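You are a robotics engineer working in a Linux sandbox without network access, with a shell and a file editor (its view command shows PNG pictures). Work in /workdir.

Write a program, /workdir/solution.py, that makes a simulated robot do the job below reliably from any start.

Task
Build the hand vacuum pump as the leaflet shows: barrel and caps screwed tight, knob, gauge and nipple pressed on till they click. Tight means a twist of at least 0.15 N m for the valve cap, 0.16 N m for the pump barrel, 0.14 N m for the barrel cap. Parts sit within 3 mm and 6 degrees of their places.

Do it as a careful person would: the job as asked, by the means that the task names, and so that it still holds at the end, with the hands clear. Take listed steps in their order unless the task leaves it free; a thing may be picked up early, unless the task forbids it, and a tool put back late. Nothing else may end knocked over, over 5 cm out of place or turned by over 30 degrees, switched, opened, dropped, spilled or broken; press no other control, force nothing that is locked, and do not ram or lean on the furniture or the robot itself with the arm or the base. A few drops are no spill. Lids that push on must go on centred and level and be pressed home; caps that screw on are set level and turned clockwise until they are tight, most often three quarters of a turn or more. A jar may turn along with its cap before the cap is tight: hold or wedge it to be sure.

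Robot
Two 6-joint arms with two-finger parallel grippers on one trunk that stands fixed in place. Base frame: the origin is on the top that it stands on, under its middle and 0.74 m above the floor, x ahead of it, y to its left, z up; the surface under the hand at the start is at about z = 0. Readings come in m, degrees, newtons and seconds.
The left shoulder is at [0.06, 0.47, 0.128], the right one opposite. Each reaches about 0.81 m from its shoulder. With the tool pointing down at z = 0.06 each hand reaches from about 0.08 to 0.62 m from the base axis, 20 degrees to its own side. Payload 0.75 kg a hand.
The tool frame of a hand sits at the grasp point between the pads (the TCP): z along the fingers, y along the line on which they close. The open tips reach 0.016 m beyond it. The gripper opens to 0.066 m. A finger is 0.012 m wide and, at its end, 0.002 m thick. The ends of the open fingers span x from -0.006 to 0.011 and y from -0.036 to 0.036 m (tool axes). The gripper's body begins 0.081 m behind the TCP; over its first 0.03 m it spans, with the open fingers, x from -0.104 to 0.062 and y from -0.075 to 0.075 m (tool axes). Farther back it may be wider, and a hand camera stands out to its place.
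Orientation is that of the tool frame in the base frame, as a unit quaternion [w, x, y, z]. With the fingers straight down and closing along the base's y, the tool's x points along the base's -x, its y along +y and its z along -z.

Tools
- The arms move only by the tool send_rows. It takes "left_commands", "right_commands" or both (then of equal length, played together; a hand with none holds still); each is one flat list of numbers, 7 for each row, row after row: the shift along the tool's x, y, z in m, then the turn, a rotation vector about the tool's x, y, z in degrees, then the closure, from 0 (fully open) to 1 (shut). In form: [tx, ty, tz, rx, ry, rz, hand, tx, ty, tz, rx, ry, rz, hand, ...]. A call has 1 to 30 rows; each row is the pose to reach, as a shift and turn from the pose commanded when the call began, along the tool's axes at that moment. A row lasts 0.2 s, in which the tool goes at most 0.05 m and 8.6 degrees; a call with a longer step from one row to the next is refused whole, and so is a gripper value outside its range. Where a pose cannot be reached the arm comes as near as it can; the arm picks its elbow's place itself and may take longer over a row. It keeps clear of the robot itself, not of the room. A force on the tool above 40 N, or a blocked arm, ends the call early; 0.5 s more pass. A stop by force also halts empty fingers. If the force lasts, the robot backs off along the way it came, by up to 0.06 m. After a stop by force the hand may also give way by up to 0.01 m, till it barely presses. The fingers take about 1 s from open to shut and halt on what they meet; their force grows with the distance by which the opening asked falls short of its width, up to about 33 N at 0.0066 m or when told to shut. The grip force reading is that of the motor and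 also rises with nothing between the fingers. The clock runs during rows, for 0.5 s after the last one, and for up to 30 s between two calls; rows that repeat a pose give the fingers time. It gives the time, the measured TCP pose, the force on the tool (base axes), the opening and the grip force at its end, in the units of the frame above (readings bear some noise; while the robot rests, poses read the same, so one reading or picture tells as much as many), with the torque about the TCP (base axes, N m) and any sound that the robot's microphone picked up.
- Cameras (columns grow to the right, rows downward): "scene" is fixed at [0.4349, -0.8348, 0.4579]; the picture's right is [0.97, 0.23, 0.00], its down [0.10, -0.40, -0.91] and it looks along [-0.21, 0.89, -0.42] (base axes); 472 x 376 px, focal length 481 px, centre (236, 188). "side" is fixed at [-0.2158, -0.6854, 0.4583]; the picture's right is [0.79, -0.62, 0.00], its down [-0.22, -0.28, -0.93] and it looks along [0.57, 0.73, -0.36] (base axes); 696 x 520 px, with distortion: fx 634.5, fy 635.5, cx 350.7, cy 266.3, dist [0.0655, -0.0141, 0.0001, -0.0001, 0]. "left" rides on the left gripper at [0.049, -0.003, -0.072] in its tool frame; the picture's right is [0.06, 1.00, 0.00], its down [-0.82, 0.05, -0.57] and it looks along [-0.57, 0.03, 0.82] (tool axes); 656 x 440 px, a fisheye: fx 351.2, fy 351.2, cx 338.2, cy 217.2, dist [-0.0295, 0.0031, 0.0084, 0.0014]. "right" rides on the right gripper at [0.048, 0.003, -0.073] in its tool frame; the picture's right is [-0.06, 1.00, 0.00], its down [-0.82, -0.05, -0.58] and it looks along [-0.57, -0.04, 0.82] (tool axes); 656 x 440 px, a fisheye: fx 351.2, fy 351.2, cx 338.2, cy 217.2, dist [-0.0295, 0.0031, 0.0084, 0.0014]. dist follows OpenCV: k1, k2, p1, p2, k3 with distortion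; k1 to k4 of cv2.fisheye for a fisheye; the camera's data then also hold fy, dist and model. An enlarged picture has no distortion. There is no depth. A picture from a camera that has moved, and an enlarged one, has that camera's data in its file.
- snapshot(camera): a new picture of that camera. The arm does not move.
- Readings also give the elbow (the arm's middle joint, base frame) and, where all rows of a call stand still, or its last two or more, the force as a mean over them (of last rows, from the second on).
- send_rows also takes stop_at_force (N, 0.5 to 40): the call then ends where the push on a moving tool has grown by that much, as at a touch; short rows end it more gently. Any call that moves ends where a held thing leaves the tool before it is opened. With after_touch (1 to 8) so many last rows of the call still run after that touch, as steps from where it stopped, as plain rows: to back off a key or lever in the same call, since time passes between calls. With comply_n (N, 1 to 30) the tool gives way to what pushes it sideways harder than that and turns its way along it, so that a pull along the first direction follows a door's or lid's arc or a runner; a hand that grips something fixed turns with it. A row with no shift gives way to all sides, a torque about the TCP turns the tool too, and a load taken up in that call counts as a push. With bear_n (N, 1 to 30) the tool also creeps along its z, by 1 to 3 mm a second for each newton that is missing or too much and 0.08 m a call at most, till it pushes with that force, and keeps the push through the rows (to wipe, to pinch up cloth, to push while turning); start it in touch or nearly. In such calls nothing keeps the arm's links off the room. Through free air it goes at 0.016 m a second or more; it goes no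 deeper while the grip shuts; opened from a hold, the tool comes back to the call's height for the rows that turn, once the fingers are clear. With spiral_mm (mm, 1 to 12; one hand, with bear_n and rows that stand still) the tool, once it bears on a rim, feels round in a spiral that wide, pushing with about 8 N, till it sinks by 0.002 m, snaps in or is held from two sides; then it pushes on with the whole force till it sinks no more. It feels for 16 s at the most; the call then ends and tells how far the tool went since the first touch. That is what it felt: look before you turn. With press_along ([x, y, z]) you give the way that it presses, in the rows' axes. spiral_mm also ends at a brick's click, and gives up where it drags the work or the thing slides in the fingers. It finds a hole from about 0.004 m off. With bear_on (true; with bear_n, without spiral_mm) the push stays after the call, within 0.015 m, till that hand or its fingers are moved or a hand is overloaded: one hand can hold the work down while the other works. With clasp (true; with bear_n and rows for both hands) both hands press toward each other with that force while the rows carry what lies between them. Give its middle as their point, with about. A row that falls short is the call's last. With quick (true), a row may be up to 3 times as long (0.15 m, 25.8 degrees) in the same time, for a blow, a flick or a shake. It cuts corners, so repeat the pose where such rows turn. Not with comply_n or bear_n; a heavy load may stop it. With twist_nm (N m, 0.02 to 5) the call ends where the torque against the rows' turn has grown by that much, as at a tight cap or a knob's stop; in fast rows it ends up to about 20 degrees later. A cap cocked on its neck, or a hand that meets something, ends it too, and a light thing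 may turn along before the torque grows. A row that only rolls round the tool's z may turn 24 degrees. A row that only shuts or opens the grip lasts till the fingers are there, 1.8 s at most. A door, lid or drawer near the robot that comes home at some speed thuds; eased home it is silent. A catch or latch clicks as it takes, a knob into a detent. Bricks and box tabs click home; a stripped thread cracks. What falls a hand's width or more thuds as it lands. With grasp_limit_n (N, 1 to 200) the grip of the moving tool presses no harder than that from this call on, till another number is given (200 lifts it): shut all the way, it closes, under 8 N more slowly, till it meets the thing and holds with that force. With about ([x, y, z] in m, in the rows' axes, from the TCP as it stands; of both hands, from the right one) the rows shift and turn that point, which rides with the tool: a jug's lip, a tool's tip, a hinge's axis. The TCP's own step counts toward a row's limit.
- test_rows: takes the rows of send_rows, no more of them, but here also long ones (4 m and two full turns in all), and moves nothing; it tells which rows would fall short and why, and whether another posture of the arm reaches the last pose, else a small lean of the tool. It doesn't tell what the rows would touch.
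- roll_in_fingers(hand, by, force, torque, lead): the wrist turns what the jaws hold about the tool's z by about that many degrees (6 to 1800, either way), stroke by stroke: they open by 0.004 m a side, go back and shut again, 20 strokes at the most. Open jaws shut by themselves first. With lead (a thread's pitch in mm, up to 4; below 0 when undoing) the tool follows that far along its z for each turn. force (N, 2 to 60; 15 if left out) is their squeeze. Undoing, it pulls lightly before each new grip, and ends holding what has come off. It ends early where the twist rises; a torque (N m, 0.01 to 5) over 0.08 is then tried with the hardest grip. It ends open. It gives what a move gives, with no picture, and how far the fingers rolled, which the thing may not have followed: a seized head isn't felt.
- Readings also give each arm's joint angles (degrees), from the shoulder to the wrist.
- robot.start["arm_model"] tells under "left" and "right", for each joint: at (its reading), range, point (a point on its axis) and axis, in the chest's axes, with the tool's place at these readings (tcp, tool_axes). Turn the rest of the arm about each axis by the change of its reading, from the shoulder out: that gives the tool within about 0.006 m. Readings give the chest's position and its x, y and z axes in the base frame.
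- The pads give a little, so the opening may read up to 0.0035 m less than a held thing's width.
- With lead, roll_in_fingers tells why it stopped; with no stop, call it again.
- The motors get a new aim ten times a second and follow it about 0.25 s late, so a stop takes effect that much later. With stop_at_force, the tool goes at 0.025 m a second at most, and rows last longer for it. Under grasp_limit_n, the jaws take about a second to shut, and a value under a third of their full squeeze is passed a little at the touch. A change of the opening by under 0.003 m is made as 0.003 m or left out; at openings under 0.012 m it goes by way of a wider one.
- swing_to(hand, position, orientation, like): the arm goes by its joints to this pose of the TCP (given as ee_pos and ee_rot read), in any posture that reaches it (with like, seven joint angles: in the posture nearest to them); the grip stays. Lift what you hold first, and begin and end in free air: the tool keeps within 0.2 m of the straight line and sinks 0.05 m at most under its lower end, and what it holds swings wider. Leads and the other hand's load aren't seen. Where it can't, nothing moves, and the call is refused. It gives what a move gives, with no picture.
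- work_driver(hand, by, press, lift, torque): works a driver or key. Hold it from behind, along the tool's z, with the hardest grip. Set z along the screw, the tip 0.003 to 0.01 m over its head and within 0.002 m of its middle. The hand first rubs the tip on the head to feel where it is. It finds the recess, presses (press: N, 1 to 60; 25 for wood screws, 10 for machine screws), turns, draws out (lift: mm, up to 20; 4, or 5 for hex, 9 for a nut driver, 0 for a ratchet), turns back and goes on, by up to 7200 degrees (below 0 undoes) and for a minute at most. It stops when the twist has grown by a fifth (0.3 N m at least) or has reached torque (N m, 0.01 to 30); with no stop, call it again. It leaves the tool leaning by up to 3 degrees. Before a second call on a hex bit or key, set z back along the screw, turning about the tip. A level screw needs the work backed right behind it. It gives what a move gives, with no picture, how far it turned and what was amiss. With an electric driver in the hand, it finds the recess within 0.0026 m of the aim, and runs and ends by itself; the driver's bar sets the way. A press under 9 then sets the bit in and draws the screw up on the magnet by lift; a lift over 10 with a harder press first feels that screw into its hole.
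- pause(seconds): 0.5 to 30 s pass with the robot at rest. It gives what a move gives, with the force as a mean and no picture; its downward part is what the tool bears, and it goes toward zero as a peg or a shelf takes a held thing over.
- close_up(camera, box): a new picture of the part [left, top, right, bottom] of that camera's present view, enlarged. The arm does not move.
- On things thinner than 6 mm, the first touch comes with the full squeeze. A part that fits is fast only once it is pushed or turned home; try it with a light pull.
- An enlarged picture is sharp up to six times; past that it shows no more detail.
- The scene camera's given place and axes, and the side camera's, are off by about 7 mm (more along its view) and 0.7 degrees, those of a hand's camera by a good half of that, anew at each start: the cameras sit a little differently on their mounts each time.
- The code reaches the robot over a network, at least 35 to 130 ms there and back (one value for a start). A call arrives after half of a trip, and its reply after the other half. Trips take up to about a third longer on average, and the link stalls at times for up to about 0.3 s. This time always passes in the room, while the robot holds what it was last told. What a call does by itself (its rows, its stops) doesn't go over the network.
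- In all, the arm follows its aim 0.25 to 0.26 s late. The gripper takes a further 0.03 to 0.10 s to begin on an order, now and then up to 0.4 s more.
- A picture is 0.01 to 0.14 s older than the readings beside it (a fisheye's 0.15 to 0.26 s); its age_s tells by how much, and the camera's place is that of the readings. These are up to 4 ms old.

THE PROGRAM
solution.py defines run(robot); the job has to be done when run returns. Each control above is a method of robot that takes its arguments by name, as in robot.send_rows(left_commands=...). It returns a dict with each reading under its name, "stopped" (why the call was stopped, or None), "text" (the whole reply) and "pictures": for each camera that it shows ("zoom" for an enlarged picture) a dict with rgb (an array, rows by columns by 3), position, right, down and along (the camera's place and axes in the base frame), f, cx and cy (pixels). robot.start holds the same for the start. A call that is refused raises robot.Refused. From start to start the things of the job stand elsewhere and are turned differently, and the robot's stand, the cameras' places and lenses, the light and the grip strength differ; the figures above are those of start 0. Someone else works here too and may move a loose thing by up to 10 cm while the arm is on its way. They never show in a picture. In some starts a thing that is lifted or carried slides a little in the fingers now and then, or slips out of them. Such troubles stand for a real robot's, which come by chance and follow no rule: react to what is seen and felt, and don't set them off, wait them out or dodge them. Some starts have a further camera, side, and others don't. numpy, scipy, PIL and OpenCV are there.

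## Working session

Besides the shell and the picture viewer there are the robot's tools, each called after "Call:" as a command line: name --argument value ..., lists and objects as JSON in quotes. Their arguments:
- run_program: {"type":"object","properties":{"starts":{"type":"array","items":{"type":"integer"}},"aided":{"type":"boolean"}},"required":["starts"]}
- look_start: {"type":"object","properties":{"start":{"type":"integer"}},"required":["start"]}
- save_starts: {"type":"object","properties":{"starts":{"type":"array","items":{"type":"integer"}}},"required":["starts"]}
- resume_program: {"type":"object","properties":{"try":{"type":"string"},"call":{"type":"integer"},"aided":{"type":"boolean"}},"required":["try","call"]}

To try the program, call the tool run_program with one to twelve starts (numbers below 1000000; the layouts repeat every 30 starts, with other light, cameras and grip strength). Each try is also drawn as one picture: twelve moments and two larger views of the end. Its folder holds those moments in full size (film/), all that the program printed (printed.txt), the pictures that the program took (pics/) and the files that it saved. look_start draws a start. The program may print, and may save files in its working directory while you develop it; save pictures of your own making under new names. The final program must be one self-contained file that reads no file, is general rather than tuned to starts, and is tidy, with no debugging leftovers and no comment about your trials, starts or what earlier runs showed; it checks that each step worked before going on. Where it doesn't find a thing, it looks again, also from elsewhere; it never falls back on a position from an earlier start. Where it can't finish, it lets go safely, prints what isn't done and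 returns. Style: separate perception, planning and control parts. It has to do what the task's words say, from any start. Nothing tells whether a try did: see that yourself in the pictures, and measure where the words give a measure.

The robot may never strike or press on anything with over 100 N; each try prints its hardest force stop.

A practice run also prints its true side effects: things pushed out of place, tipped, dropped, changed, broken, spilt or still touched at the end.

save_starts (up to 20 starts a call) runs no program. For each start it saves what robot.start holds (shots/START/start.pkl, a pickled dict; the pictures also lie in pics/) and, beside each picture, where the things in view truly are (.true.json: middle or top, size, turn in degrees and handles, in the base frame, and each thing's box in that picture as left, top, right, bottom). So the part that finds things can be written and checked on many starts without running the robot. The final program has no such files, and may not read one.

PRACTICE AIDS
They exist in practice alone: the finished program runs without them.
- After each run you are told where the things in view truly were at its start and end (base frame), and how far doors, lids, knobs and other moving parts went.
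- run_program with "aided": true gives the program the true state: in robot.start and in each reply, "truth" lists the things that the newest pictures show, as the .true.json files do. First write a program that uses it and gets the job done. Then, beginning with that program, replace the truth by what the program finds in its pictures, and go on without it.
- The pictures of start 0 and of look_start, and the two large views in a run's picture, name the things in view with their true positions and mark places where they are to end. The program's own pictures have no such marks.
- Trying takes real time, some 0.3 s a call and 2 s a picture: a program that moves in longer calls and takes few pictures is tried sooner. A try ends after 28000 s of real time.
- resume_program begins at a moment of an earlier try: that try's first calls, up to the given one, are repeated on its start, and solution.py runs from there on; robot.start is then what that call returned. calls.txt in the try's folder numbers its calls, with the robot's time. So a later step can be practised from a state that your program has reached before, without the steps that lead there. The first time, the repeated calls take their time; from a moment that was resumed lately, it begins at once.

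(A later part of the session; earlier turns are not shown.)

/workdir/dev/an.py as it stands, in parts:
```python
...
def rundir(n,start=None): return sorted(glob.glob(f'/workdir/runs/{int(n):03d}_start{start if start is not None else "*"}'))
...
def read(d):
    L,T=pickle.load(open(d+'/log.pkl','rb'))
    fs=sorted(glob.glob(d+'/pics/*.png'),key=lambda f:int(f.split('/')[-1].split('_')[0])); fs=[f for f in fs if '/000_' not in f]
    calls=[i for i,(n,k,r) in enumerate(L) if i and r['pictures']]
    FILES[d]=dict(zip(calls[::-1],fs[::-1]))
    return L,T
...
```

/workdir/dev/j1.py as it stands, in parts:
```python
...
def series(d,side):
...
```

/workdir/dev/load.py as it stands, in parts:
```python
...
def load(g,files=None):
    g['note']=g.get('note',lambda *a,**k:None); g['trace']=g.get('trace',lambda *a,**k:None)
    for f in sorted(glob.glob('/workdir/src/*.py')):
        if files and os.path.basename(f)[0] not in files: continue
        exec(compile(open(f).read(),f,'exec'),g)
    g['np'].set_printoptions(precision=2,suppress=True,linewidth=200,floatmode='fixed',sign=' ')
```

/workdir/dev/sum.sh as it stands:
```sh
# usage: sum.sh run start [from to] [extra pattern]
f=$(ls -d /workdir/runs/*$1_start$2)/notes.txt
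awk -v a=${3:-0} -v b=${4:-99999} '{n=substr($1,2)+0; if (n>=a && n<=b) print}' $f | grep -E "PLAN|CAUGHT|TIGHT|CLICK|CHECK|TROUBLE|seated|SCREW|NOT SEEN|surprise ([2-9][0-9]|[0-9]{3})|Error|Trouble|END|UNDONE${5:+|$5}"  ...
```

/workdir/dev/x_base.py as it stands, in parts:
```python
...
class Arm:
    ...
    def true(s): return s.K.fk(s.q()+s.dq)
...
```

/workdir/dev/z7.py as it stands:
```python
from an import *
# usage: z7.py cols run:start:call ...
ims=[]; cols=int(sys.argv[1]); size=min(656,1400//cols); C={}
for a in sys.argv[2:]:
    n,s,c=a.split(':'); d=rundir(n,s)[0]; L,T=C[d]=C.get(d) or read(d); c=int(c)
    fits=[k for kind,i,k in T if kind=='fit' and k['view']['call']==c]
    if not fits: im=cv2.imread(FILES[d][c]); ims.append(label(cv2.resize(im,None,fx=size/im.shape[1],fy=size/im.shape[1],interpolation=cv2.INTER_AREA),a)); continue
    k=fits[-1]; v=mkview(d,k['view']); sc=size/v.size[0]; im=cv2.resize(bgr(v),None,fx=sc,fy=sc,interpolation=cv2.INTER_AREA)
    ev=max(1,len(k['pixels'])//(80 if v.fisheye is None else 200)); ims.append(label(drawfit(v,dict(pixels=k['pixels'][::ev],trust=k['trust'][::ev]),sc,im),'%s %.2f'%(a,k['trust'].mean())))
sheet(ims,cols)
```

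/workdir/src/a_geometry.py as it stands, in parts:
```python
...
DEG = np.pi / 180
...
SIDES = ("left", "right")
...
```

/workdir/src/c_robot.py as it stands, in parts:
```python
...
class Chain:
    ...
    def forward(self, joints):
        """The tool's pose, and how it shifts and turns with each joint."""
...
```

Call:
run_program --starts '[40,38,61,63,65]' --aided true

```text
start 40: the program ran to its end; ended at 1074 s after 740 calls; force stops 0; side effects: none; picture: runs/028_start40/film.png
truly, at the start (base frame, m): pump foot middle [0.344, -0.006, 0.018], turned -7.0 degrees; air filter middle [0.267, 0.214, 0.017], turned -90.0 degrees; inlet valve middle [0.355, 0.213, 0.017], turned -90.0 degrees; outlet valve middle [0.443, 0.213, 0.017], turned -90.0 degrees; piston spring middle [0.27, -0.182, 0.025], turned -90.0 degrees; piston middle [0.446, -0.182, 0.041], turned -90.0 degrees; valve cap middle [0.326, 0.462, 0.015], turned -173.0 degrees; valve cap middle [0.356, 0.309, 0.019], turned -90.0 degrees; pump barrel middle [0.446, -0.278, 0.049], turned -90.0 degrees; barrel cap middle [0.358, -0.278, 0.014], turned -90.0 degrees; pump knob middle [0.358, -0.182, 0.021], turned -90.0 degrees; vacuum gauge middle [0.27, -0.278, 0.019], turned -90.0 degrees; hose nipple middle [0.444, 0.309, 0.021], turned -90.0 degrees; pump barrel tray middle [0.37, -0.23, 0.006], turned -90.0 degrees; pump valve tray middle [0.368, 0.261, 0.006], turned -90.0 degrees; hand pump leaflet middle [0.627, 0.31, 0.133], turned -90.0 degrees
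truly, at the end (base frame, m): pump foot middle [0.344, -0.006, 0.018], turned -7.0 degrees; air filter middle [0.346, 0.012, 0.034], turned -97.0 degrees; inlet valve middle [0.28, 0.025, 0.031], turned -74.0 degrees; outlet valve middle [0.415, 0.008, 0.031], turned 170.0 degrees; piston spring middle [0.346, 0.013, 0.055], turned -88.0 degrees; piston middle [0.346, 0.013, 0.113], turned -69.0 degrees; valve cap middle [0.414, 0.008, 0.034], turned 100.0 degrees; valve cap middle [0.279, 0.025, 0.034], turned -155.0 degrees; pump barrel middle [0.346, 0.013, 0.063], turned -108.0 degrees; barrel cap middle [0.346, 0.013, 0.106], turned -46.0 degrees; pump knob middle [0.346, 0.013, 0.153], turned -75.0 degrees; vacuum gauge middle [0.379, -0.048, 0.039], turned 149.0 degrees; hose nipple middle [0.302, -0.038, 0.042], turned -73.0 degrees; dishcloth middle [0.323, -0.57, 0.018], its own corners [[0.313, -0.483, 0.003], [0.255, -0.606, 0.001], [0.365, -0.666, 0.001], [0.408, -0.456, 0.001]], 29% lying open; pump valve tray middle [0.368, 0.261, 0.006], turned -90.0 degrees; pump barrel tray middle [0.37, -0.23, 0.006], turned -90.0 degrees

start 38: the program ran to its end; ended at 986 s after 702 calls; force stops 0; side effects: none; picture: runs/028_start38/film.png
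truly, at the start (base frame, m): pump foot middle [0.287, 0.008, 0.018], turned -159.0 degrees; air filter middle [0.22, 0.192, 0.017], turned -90.0 degrees; inlet valve middle [0.308, 0.192, 0.017], turned -90.0 degrees; outlet valve middle [0.396, 0.192, 0.017], turned -90.0 degrees; piston spring middle [0.22, -0.232, 0.025], turned -90.0 degrees; piston middle [0.396, -0.232, 0.041], turned -90.0 degrees; valve cap middle [0.212, 0.262, 0.019], turned 93.0 degrees; valve cap middle [0.308, 0.288, 0.019], turned -90.0 degrees; pump barrel middle [0.396, -0.328, 0.049], turned -90.0 degrees; barrel cap middle [0.308, -0.328, 0.014], turned -90.0 degrees; pump knob middle [0.308, -0.232, 0.021], turned -90.0 degrees; vacuum gauge middle [0.22, -0.328, 0.019], turned -90.0 degrees; hose nipple middle [0.396, 0.288, 0.021], turned -90.0 degrees; pump valve tray middle [0.32, 0.24, 0.006], turned -90.0 degrees; pump barrel tray middle [0.32, -0.28, 0.006], turned -90.0 degrees; hand pump leaflet middle [0.577, 0.26, 0.133], turned -90.0 degrees
truly, at the end (base frame, m): pump foot middle [0.286, 0.008, 0.018], turned -160.0 degrees; air filter middle [0.293, -0.01, 0.035], turned -87.0 degrees; inlet valve middle [0.358, 0.01, 0.031], turned 171.0 degrees; outlet valve middle [0.231, -0.037, 0.031], turned -53.0 degrees; piston spring middle [0.293, -0.01, 0.055], turned -32.0 degrees; piston middle [0.293, -0.009, 0.113], turned -63.0 degrees; valve cap middle [0.358, 0.011, 0.034], turned -41.0 degrees; valve cap middle [0.231, -0.037, 0.034], turned -67.0 degrees; pump barrel middle [0.293, -0.009, 0.063], turned -48.0 degrees; barrel cap middle [0.293, -0.009, 0.106], turned -92.0 degrees; pump knob middle [0.293, -0.009, 0.153], turned -70.0 degrees; vacuum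 gauge middle [0.236, 0.029, 0.039], turned 20.0 degrees; hose nipple middle [0.309, 0.056, 0.042], turned 20.0 degrees; dishcloth middle [0.272, -0.621, 0.018], its own corners [[0.263, -0.533, 0.003], [0.205, -0.656, 0.001], [0.315, -0.716, 0.001], [0.358, -0.507, 0.001]], 29% lying open; pump barrel tray middle [0.32, -0.28, 0.006], turned -90.0 degrees; pump valve tray middle [0.32, 0.24, 0.006], turned -90.0 degrees

start 61: the program ran to its end; ended at 1003 s after 691 calls; force stops 0; side effects: none; picture: runs/028_start61/film.png
truly, at the start (base frame, m): pump foot middle [0.343, -0.104, 0.018], turned -22.0 degrees; air filter middle [0.27, 0.142, 0.017], turned -90.0 degrees; inlet valve middle [0.358, 0.142, 0.017], turned -90.0 degrees; outlet valve middle [0.446, 0.142, 0.017], turned -90.0 degrees; piston spring middle [0.27, -0.282, 0.025], turned -90.0 degrees; piston middle [0.446, -0.282, 0.041], turned -90.0 degrees; valve cap middle [0.275, 0.332, 0.015], turned -14.0 degrees; valve cap middle [0.358, 0.238, 0.019], turned -90.0 degrees; pump barrel middle [0.446, -0.378, 0.049], turned -90.0 degrees; barrel cap middle [0.358, -0.378, 0.014], turned -90.0 degrees; pump knob middle [0.358, -0.282, 0.021], turned -90.0 degrees; vacuum gauge middle [0.27, -0.378, 0.019], turned -90.0 degrees; hose nipple middle [0.446, 0.238, 0.021], turned -90.0 degrees; pump valve tray middle [0.37, 0.19, 0.006], turned -90.0 degrees; pump barrel tray middle [0.37, -0.33, 0.006], turned -90.0 degrees; hand pump leaflet middle [0.627, 0.21, 0.133], turned -90.0 degrees
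truly, at the end (base frame, m): pump foot middle [0.343, -0.104, 0.018], turned -22.0 degrees; air filter middle [0.351, -0.086, 0.032], turned -64.0 degrees; inlet valve middle [0.289, -0.057, 0.031], turned -79.0 degrees; outlet valve middle [0.414, -0.108, 0.031], turned -85.0 degrees; piston spring middle [0.351, -0.087, 0.055], turned -102.0 degrees; piston middle [0.35, -0.086, 0.113], turned -66.0 degrees; valve cap middle [0.415, -0.108, 0.034], turned -29.0 degrees; valve cap middle [0.289, -0.057, 0.034], turned -100.0 degrees; pump barrel middle [0.35, -0.086, 0.063], turned -56.0 degrees; barrel cap middle [0.35, -0.086, 0.106], turned -106.0 degrees; pump knob middle [0.35, -0.086, 0.153], turned -71.0 degrees; vacuum gauge middle [0.366, -0.153, 0.039], turned 151.0 degrees; hose nipple middle [0.294, -0.124, 0.042], turned -37.0 degrees; pump barrel tray middle [0.37, -0.33, 0.006], turned -90.0 degrees; dishcloth middle [0.323, -0.67, 0.018], its own corners [[0.313, -0.583, 0.003], [0.255, -0.706, 0.001], [0.365, -0.766, 0.001], [0.408, -0.556, 0.001]], 29% lying open; pump valve tray middle [0.37, 0.19, 0.006], turned -90.0 degrees

start 63: the program ran to its end; ended at 993 s after 686 calls; force stops 0; side effects: none; picture: runs/028_start63/film.png
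truly, at the start (base frame, m): pump foot middle [0.284, 0.041, 0.018], turned -53.0 degrees; air filter middle [0.22, 0.242, 0.017], turned -90.0 degrees; inlet valve middle [0.308, 0.242, 0.017], turned -90.0 degrees; outlet valve middle [0.396, 0.242, 0.017], turned -90.0 degrees; piston spring middle [0.22, -0.182, 0.025], turned -90.0 degrees; piston middle [0.396, -0.182, 0.041], turned -90.0 degrees; valve cap middle [0.124, 0.286, 0.015], turned 42.0 degrees; valve cap middle [0.308, 0.338, 0.019], turned -90.0 degrees; pump barrel middle [0.396, -0.278, 0.049], turned -90.0 degrees; barrel cap middle [0.308, -0.278, 0.014], turned -90.0 degrees; pump knob middle [0.308, -0.182, 0.021], turned -90.0 degrees; vacuum gauge middle [0.22, -0.278, 0.019], turned -90.0 degrees; hose nipple middle [0.396, 0.338, 0.021], turned -90.0 degrees; hand pump leaflet middle [0.577, 0.31, 0.133], turned -90.0 degrees; pump valve tray middle [0.32, 0.29, 0.006], turned -90.0 degrees; pump barrel tray middle [0.32, -0.23, 0.006], turned -90.0 degrees
truly, at the end (base frame, m): pump foot middle [0.284, 0.041, 0.018], turned -53.0 degrees; air filter middle [0.298, 0.052, 0.034], turned -96.0 degrees; inlet valve middle [0.262, 0.109, 0.031], turned -119.0 degrees; outlet valve middle [0.343, 0.0, 0.031], turned -175.0 degrees; piston spring middle [0.299, 0.051, 0.055], turned -83.0 degrees; piston middle [0.299, 0.052, 0.113], turned -66.0 degrees; valve cap middle [0.262, 0.11, 0.034], turned 6.0 degrees; valve cap middle [0.343, 0.0, 0.034], turned 148.0 degrees; pump barrel middle [0.299, 0.053, 0.063], turned -53.0 degrees; barrel cap middle [0.299, 0.053, 0.106], turned -67.0 degrees; pump knob middle [0.299, 0.052, 0.153], turned 148.0 degrees; vacuum gauge middle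 [0.278, -0.013, 0.039], turned -104.0 degrees; hose nipple middle [0.231, 0.05, 0.042], turned -146.0 degrees; dishcloth middle [0.272, -0.571, 0.018], its own corners [[0.263, -0.483, 0.003], [0.205, -0.606, 0.001], [0.315, -0.666, 0.001], [0.358, -0.457, 0.001]], 29% lying open; pump valve tray middle [0.32, 0.29, 0.006], turned -90.0 degrees; pump barrel tray middle [0.32, -0.23, 0.006], turned -90.0 degrees

start 65: the program ran to its end; ended at 996 s after 724 calls; force stops 0; side effects: none; picture: runs/028_start65/film.png
truly, at the start (base frame, m): pump foot middle [0.329, 0.06, 0.018], turned 146.0 degrees; air filter middle [0.27, 0.292, 0.017], turned -90.0 degrees; inlet valve middle [0.358, 0.292, 0.017], turned -90.0 degrees; outlet valve middle [0.446, 0.292, 0.017], turned -90.0 degrees; piston spring middle [0.27, -0.132, 0.025], turned -90.0 degrees; piston middle [0.446, -0.132, 0.041], turned -90.0 degrees; valve cap middle [0.309, 0.387, 0.019], turned 168.0 degrees; valve cap middle [0.358, 0.388, 0.019], turned -90.0 degrees; pump barrel middle [0.446, -0.228, 0.049], turned -90.0 degrees; barrel cap middle [0.358, -0.228, 0.014], turned -90.0 degrees; pump knob middle [0.358, -0.132, 0.021], turned -90.0 degrees; vacuum gauge middle [0.27, -0.228, 0.019], turned -90.0 degrees; hose nipple middle [0.446, 0.388, 0.021], turned -90.0 degrees; pump valve tray middle [0.37, 0.34, 0.006], turned -90.0 degrees; pump barrel tray middle [0.37, -0.18, 0.006], turned -90.0 degrees; hand pump leaflet middle [0.627, 0.36, 0.133], turned -90.0 degrees
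truly, at the end (base frame, m): pump foot middle [0.329, 0.06, 0.018], turned 146.0 degrees; air filter middle [0.317, 0.043, 0.039], turned -78.0 degrees; inlet valve middle [0.372, 0.002, 0.031], turned -44.0 degrees; outlet valve middle [0.259, 0.078, 0.031], turned -88.0 degrees; piston spring middle [0.318, 0.043, 0.055], turned -91.0 degrees; piston middle [0.318, 0.044, 0.113], turned -55.0 degrees; valve cap middle [0.372, 0.002, 0.034], turned 42.0 degrees; valve cap middle [0.259, 0.079, 0.034], turned -111.0 degrees; pump barrel middle [0.318, 0.044, 0.063], turned -33.0 degrees; barrel cap middle [0.318, 0.044, 0.106], turned -57.0 degrees; pump knob middle [0.318, 0.044, 0.153], turned -64.0 degrees; vacuum gauge middle [0.316, 0.113, 0.039], turned -111.0 degrees; hose nipple middle [0.381, 0.069, 0.042], turned 21.0 degrees; dishcloth middle [0.322, -0.521, 0.018], its own corners [[0.313, -0.433, 0.003], [0.255, -0.556, 0.001], [0.365, -0.616, 0.001], [0.408, -0.407, 0.001]], 29% lying open; pump valve tray middle [0.37, 0.34, 0.006], turned -90.0 degrees; pump barrel tray middle [0.37, -0.18, 0.006], turned -90.0 degrees
```

```bash
cd /workdir; for s in 40 38 61 63 65; do echo "== $s"; W=110 sh dev/sum.sh 028 $s | grep -vE "PLAN|SCREW|seated (in|out)let|CHECK (in|out)let" | sed -E 's/TRUE [a-z ]+\[[^]]*\]//; s/ rest [0-9.]+//; s/match //' | cut -c1-90; done | head -150
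```

```text
== 40
[125] TROUBLE the outlet valve wasn't where it had been
[189] seated valve cap 24.9 attempt 0 force 4
[195] CHECK valve cap 0.89 [0.41 -0.03 -0.11] tilt 0.6  z 24 tilt 0
[225] TIGHT valve cap turned 1148 twist 0.47 running 0.14
[233] CHECK valve cap 0.77 [0.48 -3.04 -1.07] tilt 6.7  z 20 tilt 0
[261] seated valve cap 24.1 attempt 0 force 4
[267] CHECK valve cap 0.92 [0.23 -0.69 -0.01] tilt 1.2  z 24 tilt 0
[312] TIGHT valve cap turned 1085 twist 0.42 running 0.14
[320] CHECK valve cap 0.83 [0.54 -0.50 -0.15] tilt 1.2  z 20 tilt 0
[349] seated air filter 20.9 attempt 0 force 4
[355] CHECK air filter 0.99 [-0.21 0.72 -1.38] tilt 0.1  z 21 tilt 0
[385] seated piston spring 29.3 attempt 0 force 4
[391] CHECK piston spring 0.84 [-1.21 -1.95 -0.05] tilt 1.3  z 34 ti
[426] seated pump barrel 21.9 attempt 0 force 4
[432] CHECK pump barrel 0.79 [0.64 1.45 -1.76] tilt 1.3  z 24 tilt 0
[461] TIGHT pump barrel turned 1116 twist 0.44 running 0.12
[469] CHECK pump barrel 0.87 [0.36 -0.58 -0.71] tilt 0.4  z 18 tilt 0
[511] seated piston 74.7 attempt 0 force 16
[517] CHECK piston 0.81 [-0.55 -0.80 -0.77] tilt 1.2  z 76 tilt 0
[549] seated barrel cap 102.2 attempt 0 force 4
[555] CHECK barrel cap 0.80 [0.22 0.74 -0.05] tilt 0.4  z 102 tilt 0
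[564] TROUBLE the fingers met something
[594] TIGHT barrel cap turned 1076 twist 0.40 running 0.11
[602] CHECK barrel cap 0.83 [0.38 -0.67 -0.30] tilt 0.4  z 96 tilt 0
[632] seated pump knob 137.5 attempt 0 force 4
[636] CLICK pump knob True
[642] CHECK pump knob 0.93 [0.19 0.18 0.01] tilt 0.2  z 136 tilt 0
[670] seated hose nipple 24.3 attempt 0 force 4
[672] CLICK hose nipple True
[678] CHECK hose nipple 0.86 [2.21 -0.11 -0.73] tilt 0.7  z 24 tilt 0
[706] CAUGHT vacuum gauge 36.4 rim 35.7 attempt 0 force 8
[714] CAUGHT vacuum gauge 38.0 rim 35.7 attempt 1 force 8
[724] CAUGHT vacuum gauge 30.3 rim 35.7 attempt 2 force 8
[731] seated vacuum gauge 25.1 attempt 3 force 4
[733] CLICK vacuum gauge True
[739] CHECK vacuum gauge 0.96 [1.05 1.59 -1.28] tilt 4.0  z 24 tilt 0
[740] END real 1141 s, cpu 59 s, sim 1074.2
== 38
[181] seated valve cap 24.1 attempt 0 force 4
[187] CHECK valve cap 0.85 [-0.39 -0.61 0.01] tilt 1.1  z 24 tilt 0
[215] TIGHT valve cap turned 1105 twist 0.45 running 0.15
[223] CHECK valve cap 0.90 [0.77 -0.60 -0.95] tilt 0.9  z 20 tilt 0
[252] seated valve cap 24.0 attempt 0 force 4
[258] CHECK valve cap 0.92 [0.95 0.34 -0.12] tilt 1.1  z 24 tilt 0
[292] TIGHT valve cap turned 1092 twist 0.40 running 0.13
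[300] CHECK valve cap 0.72 [2.41 4.99 -0.62] tilt 12.5  z 20 tilt 0
[332] seated air filter 21.6 attempt 0 force 8
[338] CHECK air filter 0.97 [0.10 0.58 -0.18] tilt 0.4  z 22 tilt 0
[368] seated piston spring 30.3 attempt 0 force 4
[374] CHECK piston spring 0.88 [-0.65 -0.86 0.30] tilt 2.6  z 34 ti
[408] seated pump barrel 22.9 attempt 0 force 4
[414] CHECK pump barrel 0.87 [-0.08 0.40 -0.89] tilt 0.5  z 24 tilt 0
[442] TIGHT pump barrel turned 1085 twist 0.40 running 0.13
[450] CHECK pump barrel 0.88 [0.39 0.73 -0.72] tilt 0.6  z 18 tilt 0
[486] seated piston 76.3 attempt 0 force 12
[492] CHECK piston 0.87 [-0.52 -0.88 -0.13] tilt 1.8  z 76 tilt 1
[524] seated barrel cap 102.5 attempt 0 force 4
[530] CHECK barrel cap 0.78 [0.12 0.21 -0.11] tilt 1.3  z 76 tilt 1
[560] TIGHT barrel cap turned 1109 twist 0.44 running 0.12
[568] CHECK barrel cap 0.79 [0.41 0.70 -0.47] tilt 0.6  z 96 tilt 0
[595] seated pump knob 136.2 attempt 0 force 4
[597] CLICK pump knob True
[603] CHECK pump knob 0.93 [0.11 -0.52 0.44] tilt 0.7  z 136 tilt 0
[632] seated hose nipple 23.8 attempt 0 force 4
[634] CLICK hose nipple True
[640] CHECK hose nipple 0.98 [-0.51 0.14 -0.63] tilt 0.4  z 24 tilt 0
[667] CAUGHT vacuum gauge 37.5 rim 35.7 attempt 0 force 8
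[675] CAUGHT vacuum gauge 38.2 rim 35.7 attempt 1 force 8
[684] CAUGHT vacuum gauge 37.7 rim 35.7 attempt 2 force 8
[693] seated vacuum gauge 25.4 attempt 3 force 4
[695] CLICK vacuum gauge True
[701] CHECK vacuum gauge 0.95 [0.10 -0.59 -0.82] tilt 3.4  z 24 tilt
[702] END real 1066 s, cpu 59 s, sim 985.6
== 61
[176] seated valve cap 24.6 attempt 0 force 4
[182] CHECK valve cap 0.89 [0.63 -0.32 0.02] tilt 1.2  z 24 tilt 0
[213] TIGHT valve cap turned 1097 twist 0.44 running 0.15
[221] CHECK valve cap 0.73 [3.23 4.94 -1.50] tilt 12.0  z 20 tilt 0
[250] seated valve cap 24.9 attempt 0 force 4
[256] CHECK valve cap 0.91 [0.03 -0.88 0.43] tilt 1.3  z 24 tilt 0
[287] TIGHT valve cap turned 1102 twist 0.43 running 0.15
[295] CHECK valve cap 0.91 [0.15 0.53 -0.81] tilt 0.9  z 20 tilt 0
[325] seated air filter 21.5 attempt 0 force 4
[331] CHECK air filter 0.99 [0.18 -0.30 -1.03] tilt 0.5  z 21 tilt 0
[361] seated piston spring 35.5 attempt 0 force 4
[367] CHECK piston spring 0.90 [2.72 1.33 0.06] tilt 4.1  z 34 tilt
[402] seated pump barrel 22.2 attempt 0 force 4
[408] CHECK pump barrel 0.90 [0.41 0.80 -1.27] tilt 0.6  z 24 tilt 0
[436] TIGHT pump barrel turned 1079 twist 0.42 running 0.14
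[444] CHECK pump barrel 0.89 [0.16 1.07 -1.29] tilt 0.6  z 18 tilt 0
[482] seated piston 76.3 attempt 0 force 8
[488] CHECK piston 0.85 [-0.32 0.21 -0.26] tilt 0.2  z 76 tilt 0
[521] seated barrel cap 101.5 attempt 0 force 4
[527] CHECK barrel cap 0.81 [0.04 0.62 -0.97] tilt 0.5  z 76 tilt 0
[555] TIGHT barrel cap turned 1132 twist 0.47 running 0.14
[563] CHECK barrel cap 0.84 [0.29 0.72 -0.61] tilt 0.6  z 96 tilt 0
[591] seated pump knob 136.7 attempt 0 force 4
[594] CLICK pump knob True
[600] CHECK pump knob 0.97 [-0.44 0.65 -0.32] tilt 0.1  z 136 tilt 0
[628] seated hose nipple 24.7 attempt 0 force 4
[630] CLICK hose nipple True
[636] CHECK hose nipple 0.83 [2.11 -0.87 -0.87] tilt 0.7  z 24 tilt 0
[664] CAUGHT vacuum gauge 37.9 rim 35.7 attempt 0 force 8
[672] CAUGHT vacuum gauge 37.7 rim 35.7 attempt 1 force 8
[682] seated vacuum gauge 27.2 attempt 2 force 4
[684] CLICK vacuum gauge True
[690] CHECK vacuum gauge 0.97 [1.30 0.35 -0.96] tilt 3.6  z 24 tilt 
[691] END real 1085 s, cpu 56 s, sim 1002.5
== 63
[181] seated valve cap 23.6 attempt 0 force 4
[187] CHECK valve cap 0.96 [1.26 -1.41 -0.04] tilt 3.9  z 24 tilt 0
[216] TIGHT valve cap turned 1115 twist 0.52 running 0.13
[224] CHECK valve cap 0.85 [0.62 -0.61 -1.03] tilt 1.3  z 20 tilt 0
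[251] CAUGHT valve cap 32.7 rim 31.3 attempt 0 force 8
[259] seated valve cap 25.6 attempt 1 force 4
[265] CHECK valve cap 0.88 [-0.35 -0.31 0.21] tilt 0.5  z 24 tilt 0
[294] TIGHT valve cap turned 1092 twist 0.49 running 0.13
[302] CHECK valve cap 0.79 [3.20 -4.41 -1.16] tilt 11.8  z 20 tilt 0
[330] seated air filter 22.9 attempt 0 force 4
[336] CHECK air filter 0.98 [0.22 0.08 0.73] tilt 0.2  z 23 tilt 0
[365] seated piston spring 30.3 attempt 0 force 4
[371] CHECK piston spring 0.85 [-1.46 -0.67 0.09] tilt 1.4  z 34 til
[405] seated pump barrel 23.2 attempt 0 force 4
[411] CHECK pump barrel 0.82 [0.10 1.45 -1.29] tilt 0.7  z 24 tilt 0
[442] TIGHT pump barrel turned 1080 twist 0.42 running 0.14
[450] CHECK pump barrel 0.88 [0.44 -0.24 -0.83] tilt 0.7  z 18 tilt 0
[492] seated piston 76.3 attempt 0 force 12
[498] CHECK piston 0.80 [-0.62 -0.91 -0.22] tilt 1.3  z 76 tilt 0
[529] seated barrel cap 102.9 attempt 0 force 4
[535] CHECK barrel cap 0.80 [0.24 0.86 -0.10] tilt 0.1  z 102 tilt 0
[565] TIGHT barrel cap turned 1111 twist 0.42 running 0.14
[573] CHECK barrel cap 0.81 [0.10 -0.04 -0.23] tilt 0.5  z 96 tilt 0
[603] seated pump knob 136.5 attempt 0 force 4
[607] CLICK pump knob True
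[613] CHECK pump knob 0.96 [0.27 -0.75 -0.61] tilt 0.5  z 136 tilt 0
[642] seated hose nipple 24.8 attempt 0 force 4
[644] CLICK hose nipple True
[650] CHECK hose nipple 0.94 [0.56 -0.30 -0.45] tilt 2.1  z 24 tilt 0
[678] seated vacuum gauge 24.4 attempt 0 force 4
[679] CLICK vacuum gauge True
[685] CHECK vacuum gauge 0.93 [0.54 -0.25 -1.05] tilt 0.6  z 24 tilt 
[686] END real 1117 s, cpu 57 s, sim 993.1
== 65
[193] seated valve cap 24.5 attempt 0 force 4
[199] CHECK valve cap 0.86 [-0.38 -0.75 0.25] tilt 1.6  z 24 tilt 0
[230] TIGHT valve cap turned 1108 twist 0.41 running 0.14
[238] CHECK valve cap 0.86 [0.56 -0.59 -1.15] tilt 0.9  z 20 tilt 0
[268] seated valve cap 25.4 attempt 0 force 4
[274] CHECK valve cap 0.93 [0.62 -0.22 -0.74] tilt 0.6  z 24 tilt 0
```

```bash
cd /workdir; for s in 40 61 65; do echo "== $s"; grep -A7 "lowered air filter" runs/028_start$s/notes.txt | sed -E 's/ +/ /g; s/\[ /[/g' | cut -c1-120; done; ls runs/028_start40 runs/028_start40/film; cat runs/028_start40/printed.txt | head
```

```text
== 40
[347] lowered air filter 24.4 rest 22.5
[348] press 4 z 49.8 [-0.09 0.34] F [-1.40 2.40 4.90] w 21.9 []
[349] press 4 z 49.6 [-0.08 0.34] F [1.70 -4.70 10.10] w 21.9 []
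[349] seated air filter 20.9 rest 22.5 attempt 0 force 4
[350] glide left [-0.21 0.39 -0.29] [0.11 0.20 -0.00] z 49.8 F [-0.70 -0.20 -3.50] 
[352] glide left [-0.24 0.22 -3.72] [0.57 0.35 -0.00] z 84.5 F [0.00 0.80 -5.90] 
[354] foot left support 0.62 n 469 miss [0.06 0.27 0.19] [-0.09 0.17 -0.07] surprise 2
[355] CHECK air filter match 0.99 [-0.21 0.72 -1.38] tilt 0.1 TRUE air filter [3.00 1.00 0.00] z 21 tilt 0
== 61
[323] lowered air filter 25.3 rest 22.5
[324] press 4 z 52.3 [0.27 -0.01] F [-3.40 6.30 4.90] w 22.0 []
[325] press 4 z 52.3 [0.38 -0.10] F [2.10 -4.10 13.30] w 22.0 []
[325] seated air filter 21.5 rest 22.5 attempt 0 force 4
[326] glide left [-0.00 -0.20 -0.50] [0.02 -0.01 -0.10] z 52.3 F [-6.10 10.00 -4.20] 
[328] glide left [0.20 -0.74 -5.65] [0.19 0.15 0.05] z 84.2 F [8.60 -15.80 -1.10] 
[330] foot left support 0.58 n 451 miss [-0.54 -0.03 -0.04] [-0.06 0.03 0.14] surprise 2
[331] CHECK air filter match 0.99 [0.18 -0.30 -1.03] tilt 0.5 TRUE air filter [3.00 -1.00 1.00] z 21 tilt 0
== 65
[365] lowered air filter 25.8 rest 22.5
[366] press 4 z 55.1 [0.64 -0.02] F [1.80 -1.60 9.40] w 21.8 []
[366] seated air filter 25.3 rest 22.5 attempt 0 force 4
[367] glide left [-0.11 0.18 -0.18] [0.02 0.11 -0.01] z 55.4 F [-4.20 7.30 -7.70] 
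[369] glide left [-0.88 0.55 -2.75] [0.07 0.04 -0.14] z 91.7 F [-0.10 -0.40 -5.60] 
[371] foot left support 0.52 n 515 miss [-0.11 0.12 0.17] [-0.01 -0.04 0.02] surprise 0
[372] CHECK air filter match 0.99 [0.38 -0.20 3.18] tilt 0.4 TRUE air filter [2.00 0.00 -0.00] z 26 tilt 1
[372] PLAN piston spring right cost 0.2 pitch 8 take 57 give 53 None
runs/028_start40:
calls.txt
film
film.png
log.pkl
notes.txt
pics
printed.txt
solution.py

runs/028_start40/film:
00_0s.png
01_39s.png
02_72s.png
03_127s.png
04_179s.png
05_249s.png
06_358s.png
07_503s.png
08_663s.png
09_820s.png
10_961s.png
11_1074s.png
```

```bash
cd /workdir; python3 - <<'EOF'
import json,glob
f=sorted(glob.glob('shots/*/pics/*scene*.true.json'))[0]; d=json.load(open(f))
print(type(d), d.keys() if isinstance(d,dict) else len(d))
for t in (d if isinstance(d,list) else d.get('things',[])):
    if t['name'] in('air filter','pump foot'): print(t)
EOF
ls pics | head -20; grep -E "seated|CAUGHT|CHECK|CLICK|TIGHT|TROUBLE" runs/028_start65/notes.txt | tail -22 | sed -E 's/ +/ /g; s/\[ /[/g; s/TRUE [a-z ]+\[[^]]*\]//' | cut -c1-100
```

```text
<class 'dict'> dict_keys(['time_s', 'things'])
{'name': 'pump foot', 'centre': [0.449, -0.039, 0.018], 'size': [0.196, 0.118, 0.036], 'yaw': 88.0, 'tilt': 0, 'foot_top_z': [0.0, 0.036], 'box': [297, 201, 369, 267]}
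{'name': 'air filter', 'centre': [0.261, 0.16, 0.017], 'size': [0.024, 0.024, 0.026], 'yaw': -91.0, 'tilt': 0, 'foot_top_z': [0.004, 0.03], 'box': [251, 171, 261, 185]}
[402] seated piston spring 30.9 rest 34.0 attempt 0 force 4
[408] CHECK piston spring match 0.82 [0.05 -0.79 -1.63] tilt 1.8  z 34 tilt 0
[442] seated pump barrel 22.5 rest 24.0 attempt 0 force 4
[448] CHECK pump barrel match 0.84 [0.21 1.69 -1.28] tilt 1.1  z 24 tilt 0
[478] TIGHT pump barrel turned 1064 twist 0.47 running 0.13
[486] CHECK pump barrel match 0.86 [1.14 -0.94 -1.38] tilt 0.5  z 18 tilt 0
[525] seated piston 72.3 rest 76.0 attempt 0 force 20
[531] CHECK piston match 0.80 [-0.22 -0.92 -0.07] tilt 2.5  z 75 tilt 5
[562] CAUGHT barrel cap 107.8 rim 107.0 attempt 0 force 8
[570] seated barrel cap 102.2 rest 102.3 attempt 1 force 4
[576] CHECK barrel cap match 0.82 [0.09 0.80 -0.41] tilt 0.1  z 102 tilt 0
[606] TIGHT barrel cap turned 1085 twist 0.43 running 0.10
[614] CHECK barrel cap match 0.79 [0.63 -0.68 -1.09] tilt 0.7  z 96 tilt 0
[643] seated pump knob 138.3 rest 139.5 attempt 0 force 4
[645] CLICK pump knob True
[651] CHECK pump knob match 0.94 [0.15 0.84 -0.02] tilt 0.2  z 136 tilt 0
[680] seated hose nipple 24.6 rest 25.0 attempt 0 force 4
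[682] CLICK hose nipple True
[688] CHECK hose nipple match 0.98 [-1.20 0.25 -0.57] tilt 1.9  z 24 tilt 0
[716] seated vacuum gauge 24.6 rest 25.0 attempt 0 force 4
[717] CLICK vacuum gauge True
[723] CHECK vacuum gauge match 0.77 [-0.80 -0.51 -0.61] tilt 0.4  z 24 tilt 0
```

View /workdir/runs/028_start65/film.png

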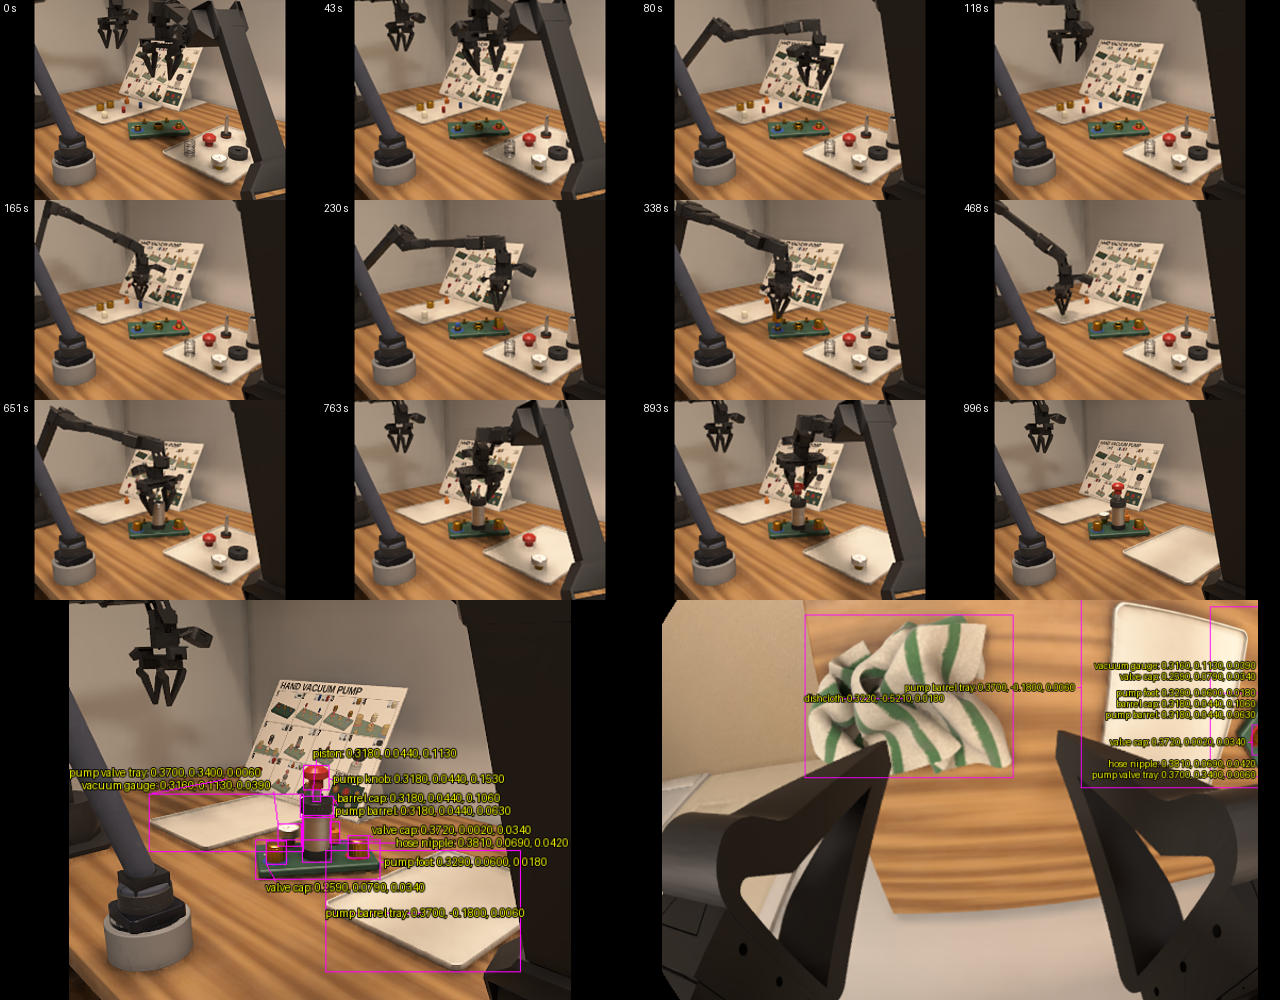

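```bash
cd /workdir; ls -la dev/img | head -40; ls pics; ls runs/003_start0/pics runs/004_start0/pics | head -50
```

```text
total 29600
drwxr-xr-x 2 agent agent    4096 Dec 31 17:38 .
drwxr-xr-x 3 agent agent    4096 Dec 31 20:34 ..
-rw-r--r-- 1 agent agent   66189 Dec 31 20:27 a.png
-rw-r--r-- 1 agent agent  829261 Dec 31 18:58 b.png
-rw-r--r-- 1 agent agent 3740656 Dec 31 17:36 m_left0.png
-rw-r--r-- 1 agent agent 3552529 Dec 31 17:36 m_left1.png
-rw-r--r-- 1 agent agent 3460117 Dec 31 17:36 m_right0.png
-rw-r--r-- 1 agent agent 3425815 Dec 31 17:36 m_right1.png
-rw-r--r-- 1 agent agent 3802266 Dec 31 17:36 m_scene0.png
-rw-r--r-- 1 agent agent 3892465 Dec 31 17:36 m_scene1.png
-rw-r--r-- 1 agent agent 3851715 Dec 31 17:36 m_side0.png
-rw-r--r-- 1 agent agent 3654089 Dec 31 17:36 m_side1.png
runs/003_start0/pics:
000_left.json
000_left.png
000_right.json
000_right.png
000_scene.json
000_scene.png
000_side.json
000_side.png
002_left.json
002_left.png
003_zoom.json
003_zoom.png
004_zoom.json
004_zoom.png
005_zoom.json
005_zoom.png
006_zoom.json
006_zoom.png
007_zoom.json
007_zoom.png

runs/004_start0/pics:
000_left.json
000_left.png
000_right.json
000_right.png
000_scene.json
000_scene.png
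000_side.json
000_side.png
001_scene.json
001_scene.png
002_zoom.json
002_zoom.png
003_scene.json
003_scene.png
004_zoom.json
004_zoom.png
005_scene.json
005_scene.png
006_zoom.json
006_zoom.png
007_scene.json
007_scene.png
008_zoom.json
008_zoom.png
009_scene.json
009_scene.png
010_zoom.json
```

```bash
cd /workdir; python3 - <<'EOF'
import cv2,numpy as np
ims=[cv2.imread(f'runs/003_start0/pics/00{k}_zoom.png') for k in range(3,8)]
print([i.shape for i in ims])
ims=[cv2.resize(i,(int(i.shape[1]*480/i.shape[0]),480),interpolation=cv2.INTER_AREA) for i in ims[1:]]
w=max(i.shape[1] for i in ims); ims=[cv2.copyMakeBorder(i,0,0,0,w-i.shape[1],0) for i in ims]
cv2.imwrite('dev/img/a.png',np.vstack([np.hstack(ims[:2]),np.hstack(ims[2:])]))
EOF
```

```text
[(656, 656, 3), (656, 656, 3), (656, 656, 3), (656, 656, 3), (656, 656, 3)]
```

View /workdir/dev/img/a.png

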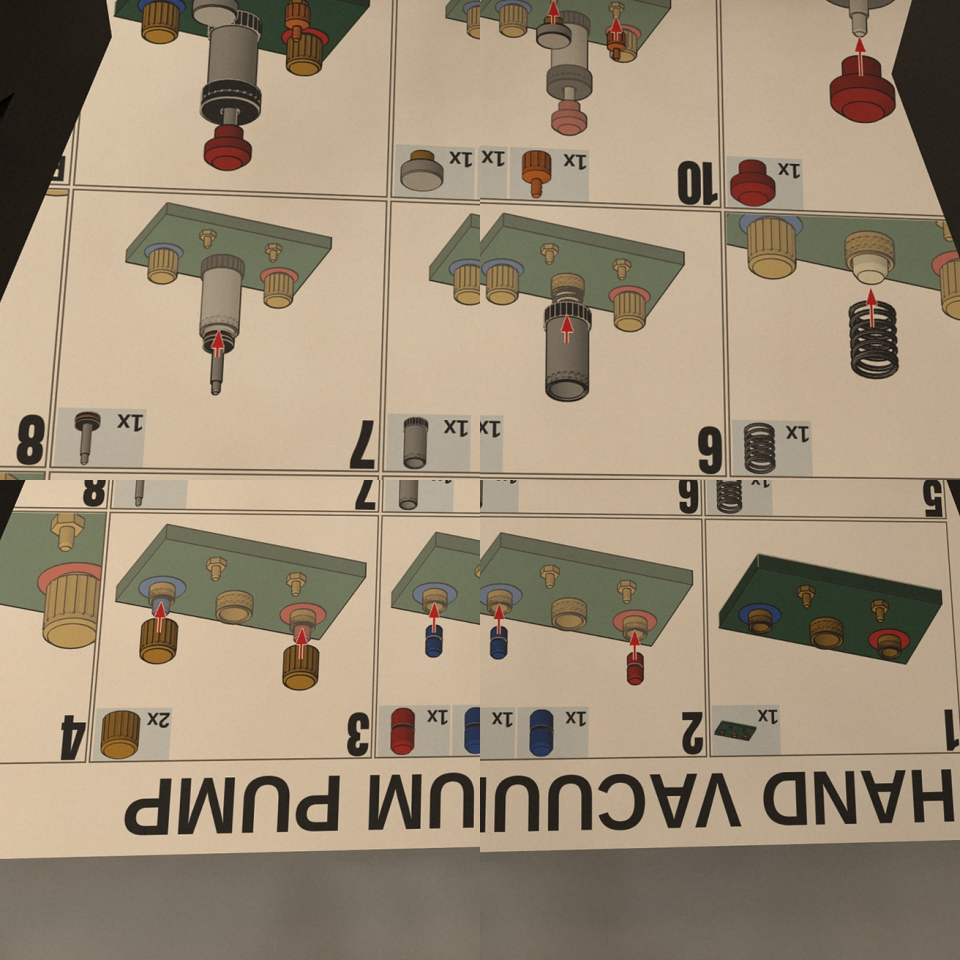

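```bash
cd /workdir; f(){ awk -v a=$2 -v b=$3 '{n=substr($1,2)+0; if (n>=a && n<=b) print}' runs/028_start$1/notes.txt | grep -E "${4:-.}" | sed -E 's/ +/ /g; s/\[ /[/g' | cut -c1-125; }; f 40 555 564; echo; f 65 505 526 "press|lowered|in hand"; echo; grep -hE "in hand (piston spring|vacuum)" runs/028_start{40,38,61,63,65}/notes.txt | sed -E 's/ +/ /g; s/\[ /[/g' | cut -c1-100
```

```text
[555] CHECK barrel cap match 0.80 [0.22 0.74 -0.05] tilt 0.4 TRUE barrel cap [3.00 2.00 0.00] z 102 tilt 0
[555] SCREW left cost 1.0 [0.00 92.29 -207.71 -57.71]
[557] move right [280.00 -450.00 260.00] az -0 18 [-0.93 -3.10 -2.52]
[558] move left [348.43 13.84 163.10] az -58 18 [0.93 4.15 -1.27]
[560] foot left support 0.70 n 600 miss [0.48 -0.15 -0.10] [0.12 -0.07 0.24] surprise 2
[561] glide left [0.34 -1.25 5.61] [-0.11 -0.31 -0.02] z 149.9 F [5.10 -8.10 4.00] 
[562] glide left [0.07 -1.10 -3.90] [0.25 -0.12 -0.18] z 130.4 F [6.50 -12.00 3.80] 
[563] glide left [-0.77 0.61 -9.26] [0.55 0.63 0.28] z 119.0 F [2.80 -6.00 -1.60] 
[564] glide left [0.80 -0.10 -1.69] [0.05 0.10 -0.10] z 161.1 F [-8.00 11.50 -5.40] 
[564] TROUBLE the fingers met something
[564] SCREW left cost 1.0 [0.00 92.29 -207.71 -57.71]

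[506] in hand piston match 0.81 [-0.36 -0.58 0.44] [0.16 0.11]
[510] in hand piston match 0.80 [0.32 -0.16 0.17] [-0.02 -0.16]
[514] lowered piston 103.7 rest 76.0
[515] press 4 z 159.4 [0.85 2.23] F [8.70 16.00 7.20] w 10.8 []
[516] press 8 z 159.4 [0.75 2.12] F [1.00 2.20 2.40] w 10.8 []
[517] press 12 z 159.4 [0.55 2.13] F [0.80 1.80 6.50] w 10.8 []
[518] press 16 z 156.4 [-0.21 -0.29] F [1.50 3.80 7.60] w 10.8 []
[519] press 16 z 155.9 [-0.30 -0.79] F [-0.90 -0.50 11.10] w 10.8 []
[520] press 20 z 151.4 [-0.21 -0.89] F [5.80 11.60 17.90] w 10.8 []
[521] press 20 z 147.4 [-0.72 -1.70] F [4.90 8.60 18.00] w 10.8 []
[522] press 20 z 139.7 [-0.71 -2.40] F [3.60 7.10 17.90] w 10.8 []
[523] press 20 z 133.5 [-0.94 -3.10] F [3.10 6.80 19.30] w 10.8 []
[524] press 20 z 130.5 [-0.47 -2.50] F [-0.80 -0.20 19.00] w 10.8 []
[525] press 20 z 128.0 [-0.38 -2.20] F [0.20 -0.60 21.10] w 10.8 []

[375] in hand piston spring match 0.64 [-0.43 0.47 -2.22] [0.37 2.92]
[379] in hand piston spring match 0.64 [0.42 0.17 -0.32] [0.26 0.28]
[698] in hand vacuum gauge match 0.94 [4.27 0.30 1.39] [0.35 -11.41]
[702] in hand vacuum gauge match 0.94 [0.92 0.01 -0.21] [0.27 -1.93]
[710] in hand vacuum gauge match 0.93 [0.74 0.42 1.92] [0.09 -2.92]
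[718] in hand vacuum gauge match 0.92 [0.46 -0.36 0.37] [0.03 -1.84]
[728] in hand vacuum gauge match 0.94 [1.62 0.17 -1.92] [0.21 -7.89]
[358] in hand piston spring match 0.67 [1.59 0.05 -2.98] [-0.16 0.93]
[362] in hand piston spring match 0.65 [0.94 -0.10 -0.84] [-0.13 -0.78]
[660] in hand vacuum gauge match 0.92 [4.31 0.21 2.02] [0.09 -9.97]
[664] in hand vacuum gauge match 0.95 [1.25 0.29 0.05] [-0.34 -3.47]
[671] in hand vacuum gauge match 0.96 [0.23 -0.22 0.66] [-0.29 -0.75]
[679] in hand vacuum gauge match 0.95 [-0.05 0.19 0.38] [-0.12 -0.13]
[688] in hand vacuum gauge match 0.96 [0.10 0.17 -0.72] [0.32 -2.49]
[351] in hand piston spring match 0.77 [0.80 -0.06 2.01] [-0.21 -1.84]
[355] in hand piston spring match 0.76 [-0.14 -0.13 -1.24] [-0.07 2.31]
[656] in hand vacuum gauge match 0.94 [3.50 0.98 1.53] [0.22 -12.01]
[660] in hand vacuum gauge match 0.94 [0.75 0.09 -0.14] [0.21 -0.97]
[668] in hand vacuum gauge match 0.93 [0.31 0.24 1.05] [0.17 -1.43]
[676] in hand vacuum gauge match 0.87 [-0.31 0.18 0.69] [-0.08 -1.44]
[356] in hand piston spring match 0.71 [1.24 -0.37 -2.38] [-0.27 -0.86]
[360] in hand piston spring match 0.73 [0.53 0.01 -0.31] [0.06 0.11]
[670] in hand vacuum gauge match 0.78 [0.63 0.27 -0.33] [0.20 0.48]
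[674] in hand vacuum gauge match 0.63 [0.23 -0.18 -0.01] [0.02 -0.04]
[392] in hand piston spring match 0.65 [1.89 -1.09 -2.95] [0.13 1.42]
[396] in hand piston spring match 0.63 [-0.09 0.43 -0.53] [0.39 0.05]
[707] in hand vacuum gauge match 0.86 [0.80 0.42 0.03] [-0.48 0.38]
[711] in hand vacuum gauge match 0.88 [-0.41 0.12 -0.18] [0.08 -0.05]
```

```bash
cd /workdir; for s in 40 38 61 63 65; do grep -B1 CLICK runs/028_start$s/notes.txt | grep press | awk '{printf "%s/", $3; for(i=1;i<=NF;i++) if ($i=="w") printf "%s  ", $(i-1)}'; echo; done; cd dev; cat > j6.py <<'EOF'
from j1 import *
rows=[]
for d in rundir(28):
    L,T=read(d); print(d[-7:],[np.median([r[s+'_grasp_force'] for n,k,r in L if r.get(s+'_grasp_force',0)>12 and r[s+'_gripper_width']<.06]) for s in SIDES])
    for side in SIDES:
        ch,o=series(d,side)
        for j in (0,1,2,3,4):
            last=None
            for i,seg,c0,cs,q0,q,g,F in o:
                dq=(q-q0)[j]/DEG; dc=(cs[-1]-c0)[j]/DEG
                slow=abs(cs[-1]-c0).max()/DEG/len(cs)<1.5
                if abs(dq)>0.25 and slow and abs(F[2])<9:
                    s=np.sign(dq); lead=(cs[-1]-q)[j]/DEG
                    if last and last[0]==seg and last[1]!=s and abs(q-last[3]).max()<12*DEG:
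                        tool=ch.forward(q)[0]; w=tool[:3,3]-ch.hand*tool[:3,2]-ch.shoulder
                        rows.append((j,norm(w[:2]),(lead-last[2])*s/2,int(d[-2:])))
                    last=(seg,s,lead,q)
R=np.array(rows)
for j in range(5):
    r=R[R[:,0]==j]; print('joint',j,[ (a,len(x),round(float(np.median(x)),2)) for a,b in ((0,.3),(.3,.4),(.4,.48),(.48,.54),(.54,.7)) for x in [r[(r[:,1]>=a)&(r[:,1]<b),2]] if len(x)], 'by start',[round(float(np.median(r[r[:,3]==s,2])),2) for s in np.unique(r[:,3])])
EOF
OMP_NUM_THREADS=1 python3 j6.py; OMP_NUM_THREADS=1 python3 z7.py 3 28:40:698 28:38:660 28:38:701 28:63:670 28:61:221 28:40:375
```

```text
24/20.10]  16/19.10]  16/22.20]  
16/21.80]  16/26.50]  16/21.60]  
20/24.60]  16/23.40]  16/22.60]  
24/29.20]  16/23.90]  12/21.90]  
16/17.50]  16/23.30]  12/19.50]  
start38 [np.float64(32.0), np.float64(31.9)]
start40 [np.float64(31.0), np.float64(30.9)]
start61 [np.float64(33.0), np.float64(32.9)]
start63 [np.float64(28.0), np.float64(28.0)]
start65 [np.float64(32.9), np.float64(32.9)]
joint 0 [(0, 11, 0.23), (0.3, 19, 0.22), (0.4, 8, 0.24), (0.48, 22, 0.23), (0.54, 10, 0.31)] by start [0.23, 0.28, 0.2, 0.24, 0.27]
joint 1 [(0, 14, 0.35), (0.3, 36, 0.56), (0.4, 28, 0.72), (0.48, 50, 0.66), (0.54, 27, 0.79)] by start [0.71, 0.68, 0.63, 0.6, 0.61]
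joint 2 [(0, 13, 0.48), (0.3, 33, 0.46), (0.4, 28, 0.45), (0.48, 48, 0.46), (0.54, 30, 0.3)] by start [0.42, 0.45, 0.47, 0.44, 0.47]
joint 3 [(0, 9, -0.06), (0.3, 28, -0.03), (0.4, 25, -0.02), (0.48, 36, -0.02), (0.54, 18, -0.01)] by start [-0.04, 0.0, 0.0, 0.02, -0.04]
joint 4 [(0, 13, 0.11), (0.3, 39, 0.06), (0.4, 30, 0.06), (0.48, 49, 0.07), (0.54, 33, 0.04)] by start [0.08, 0.03, 0.07, 0.02, 0.13]
```

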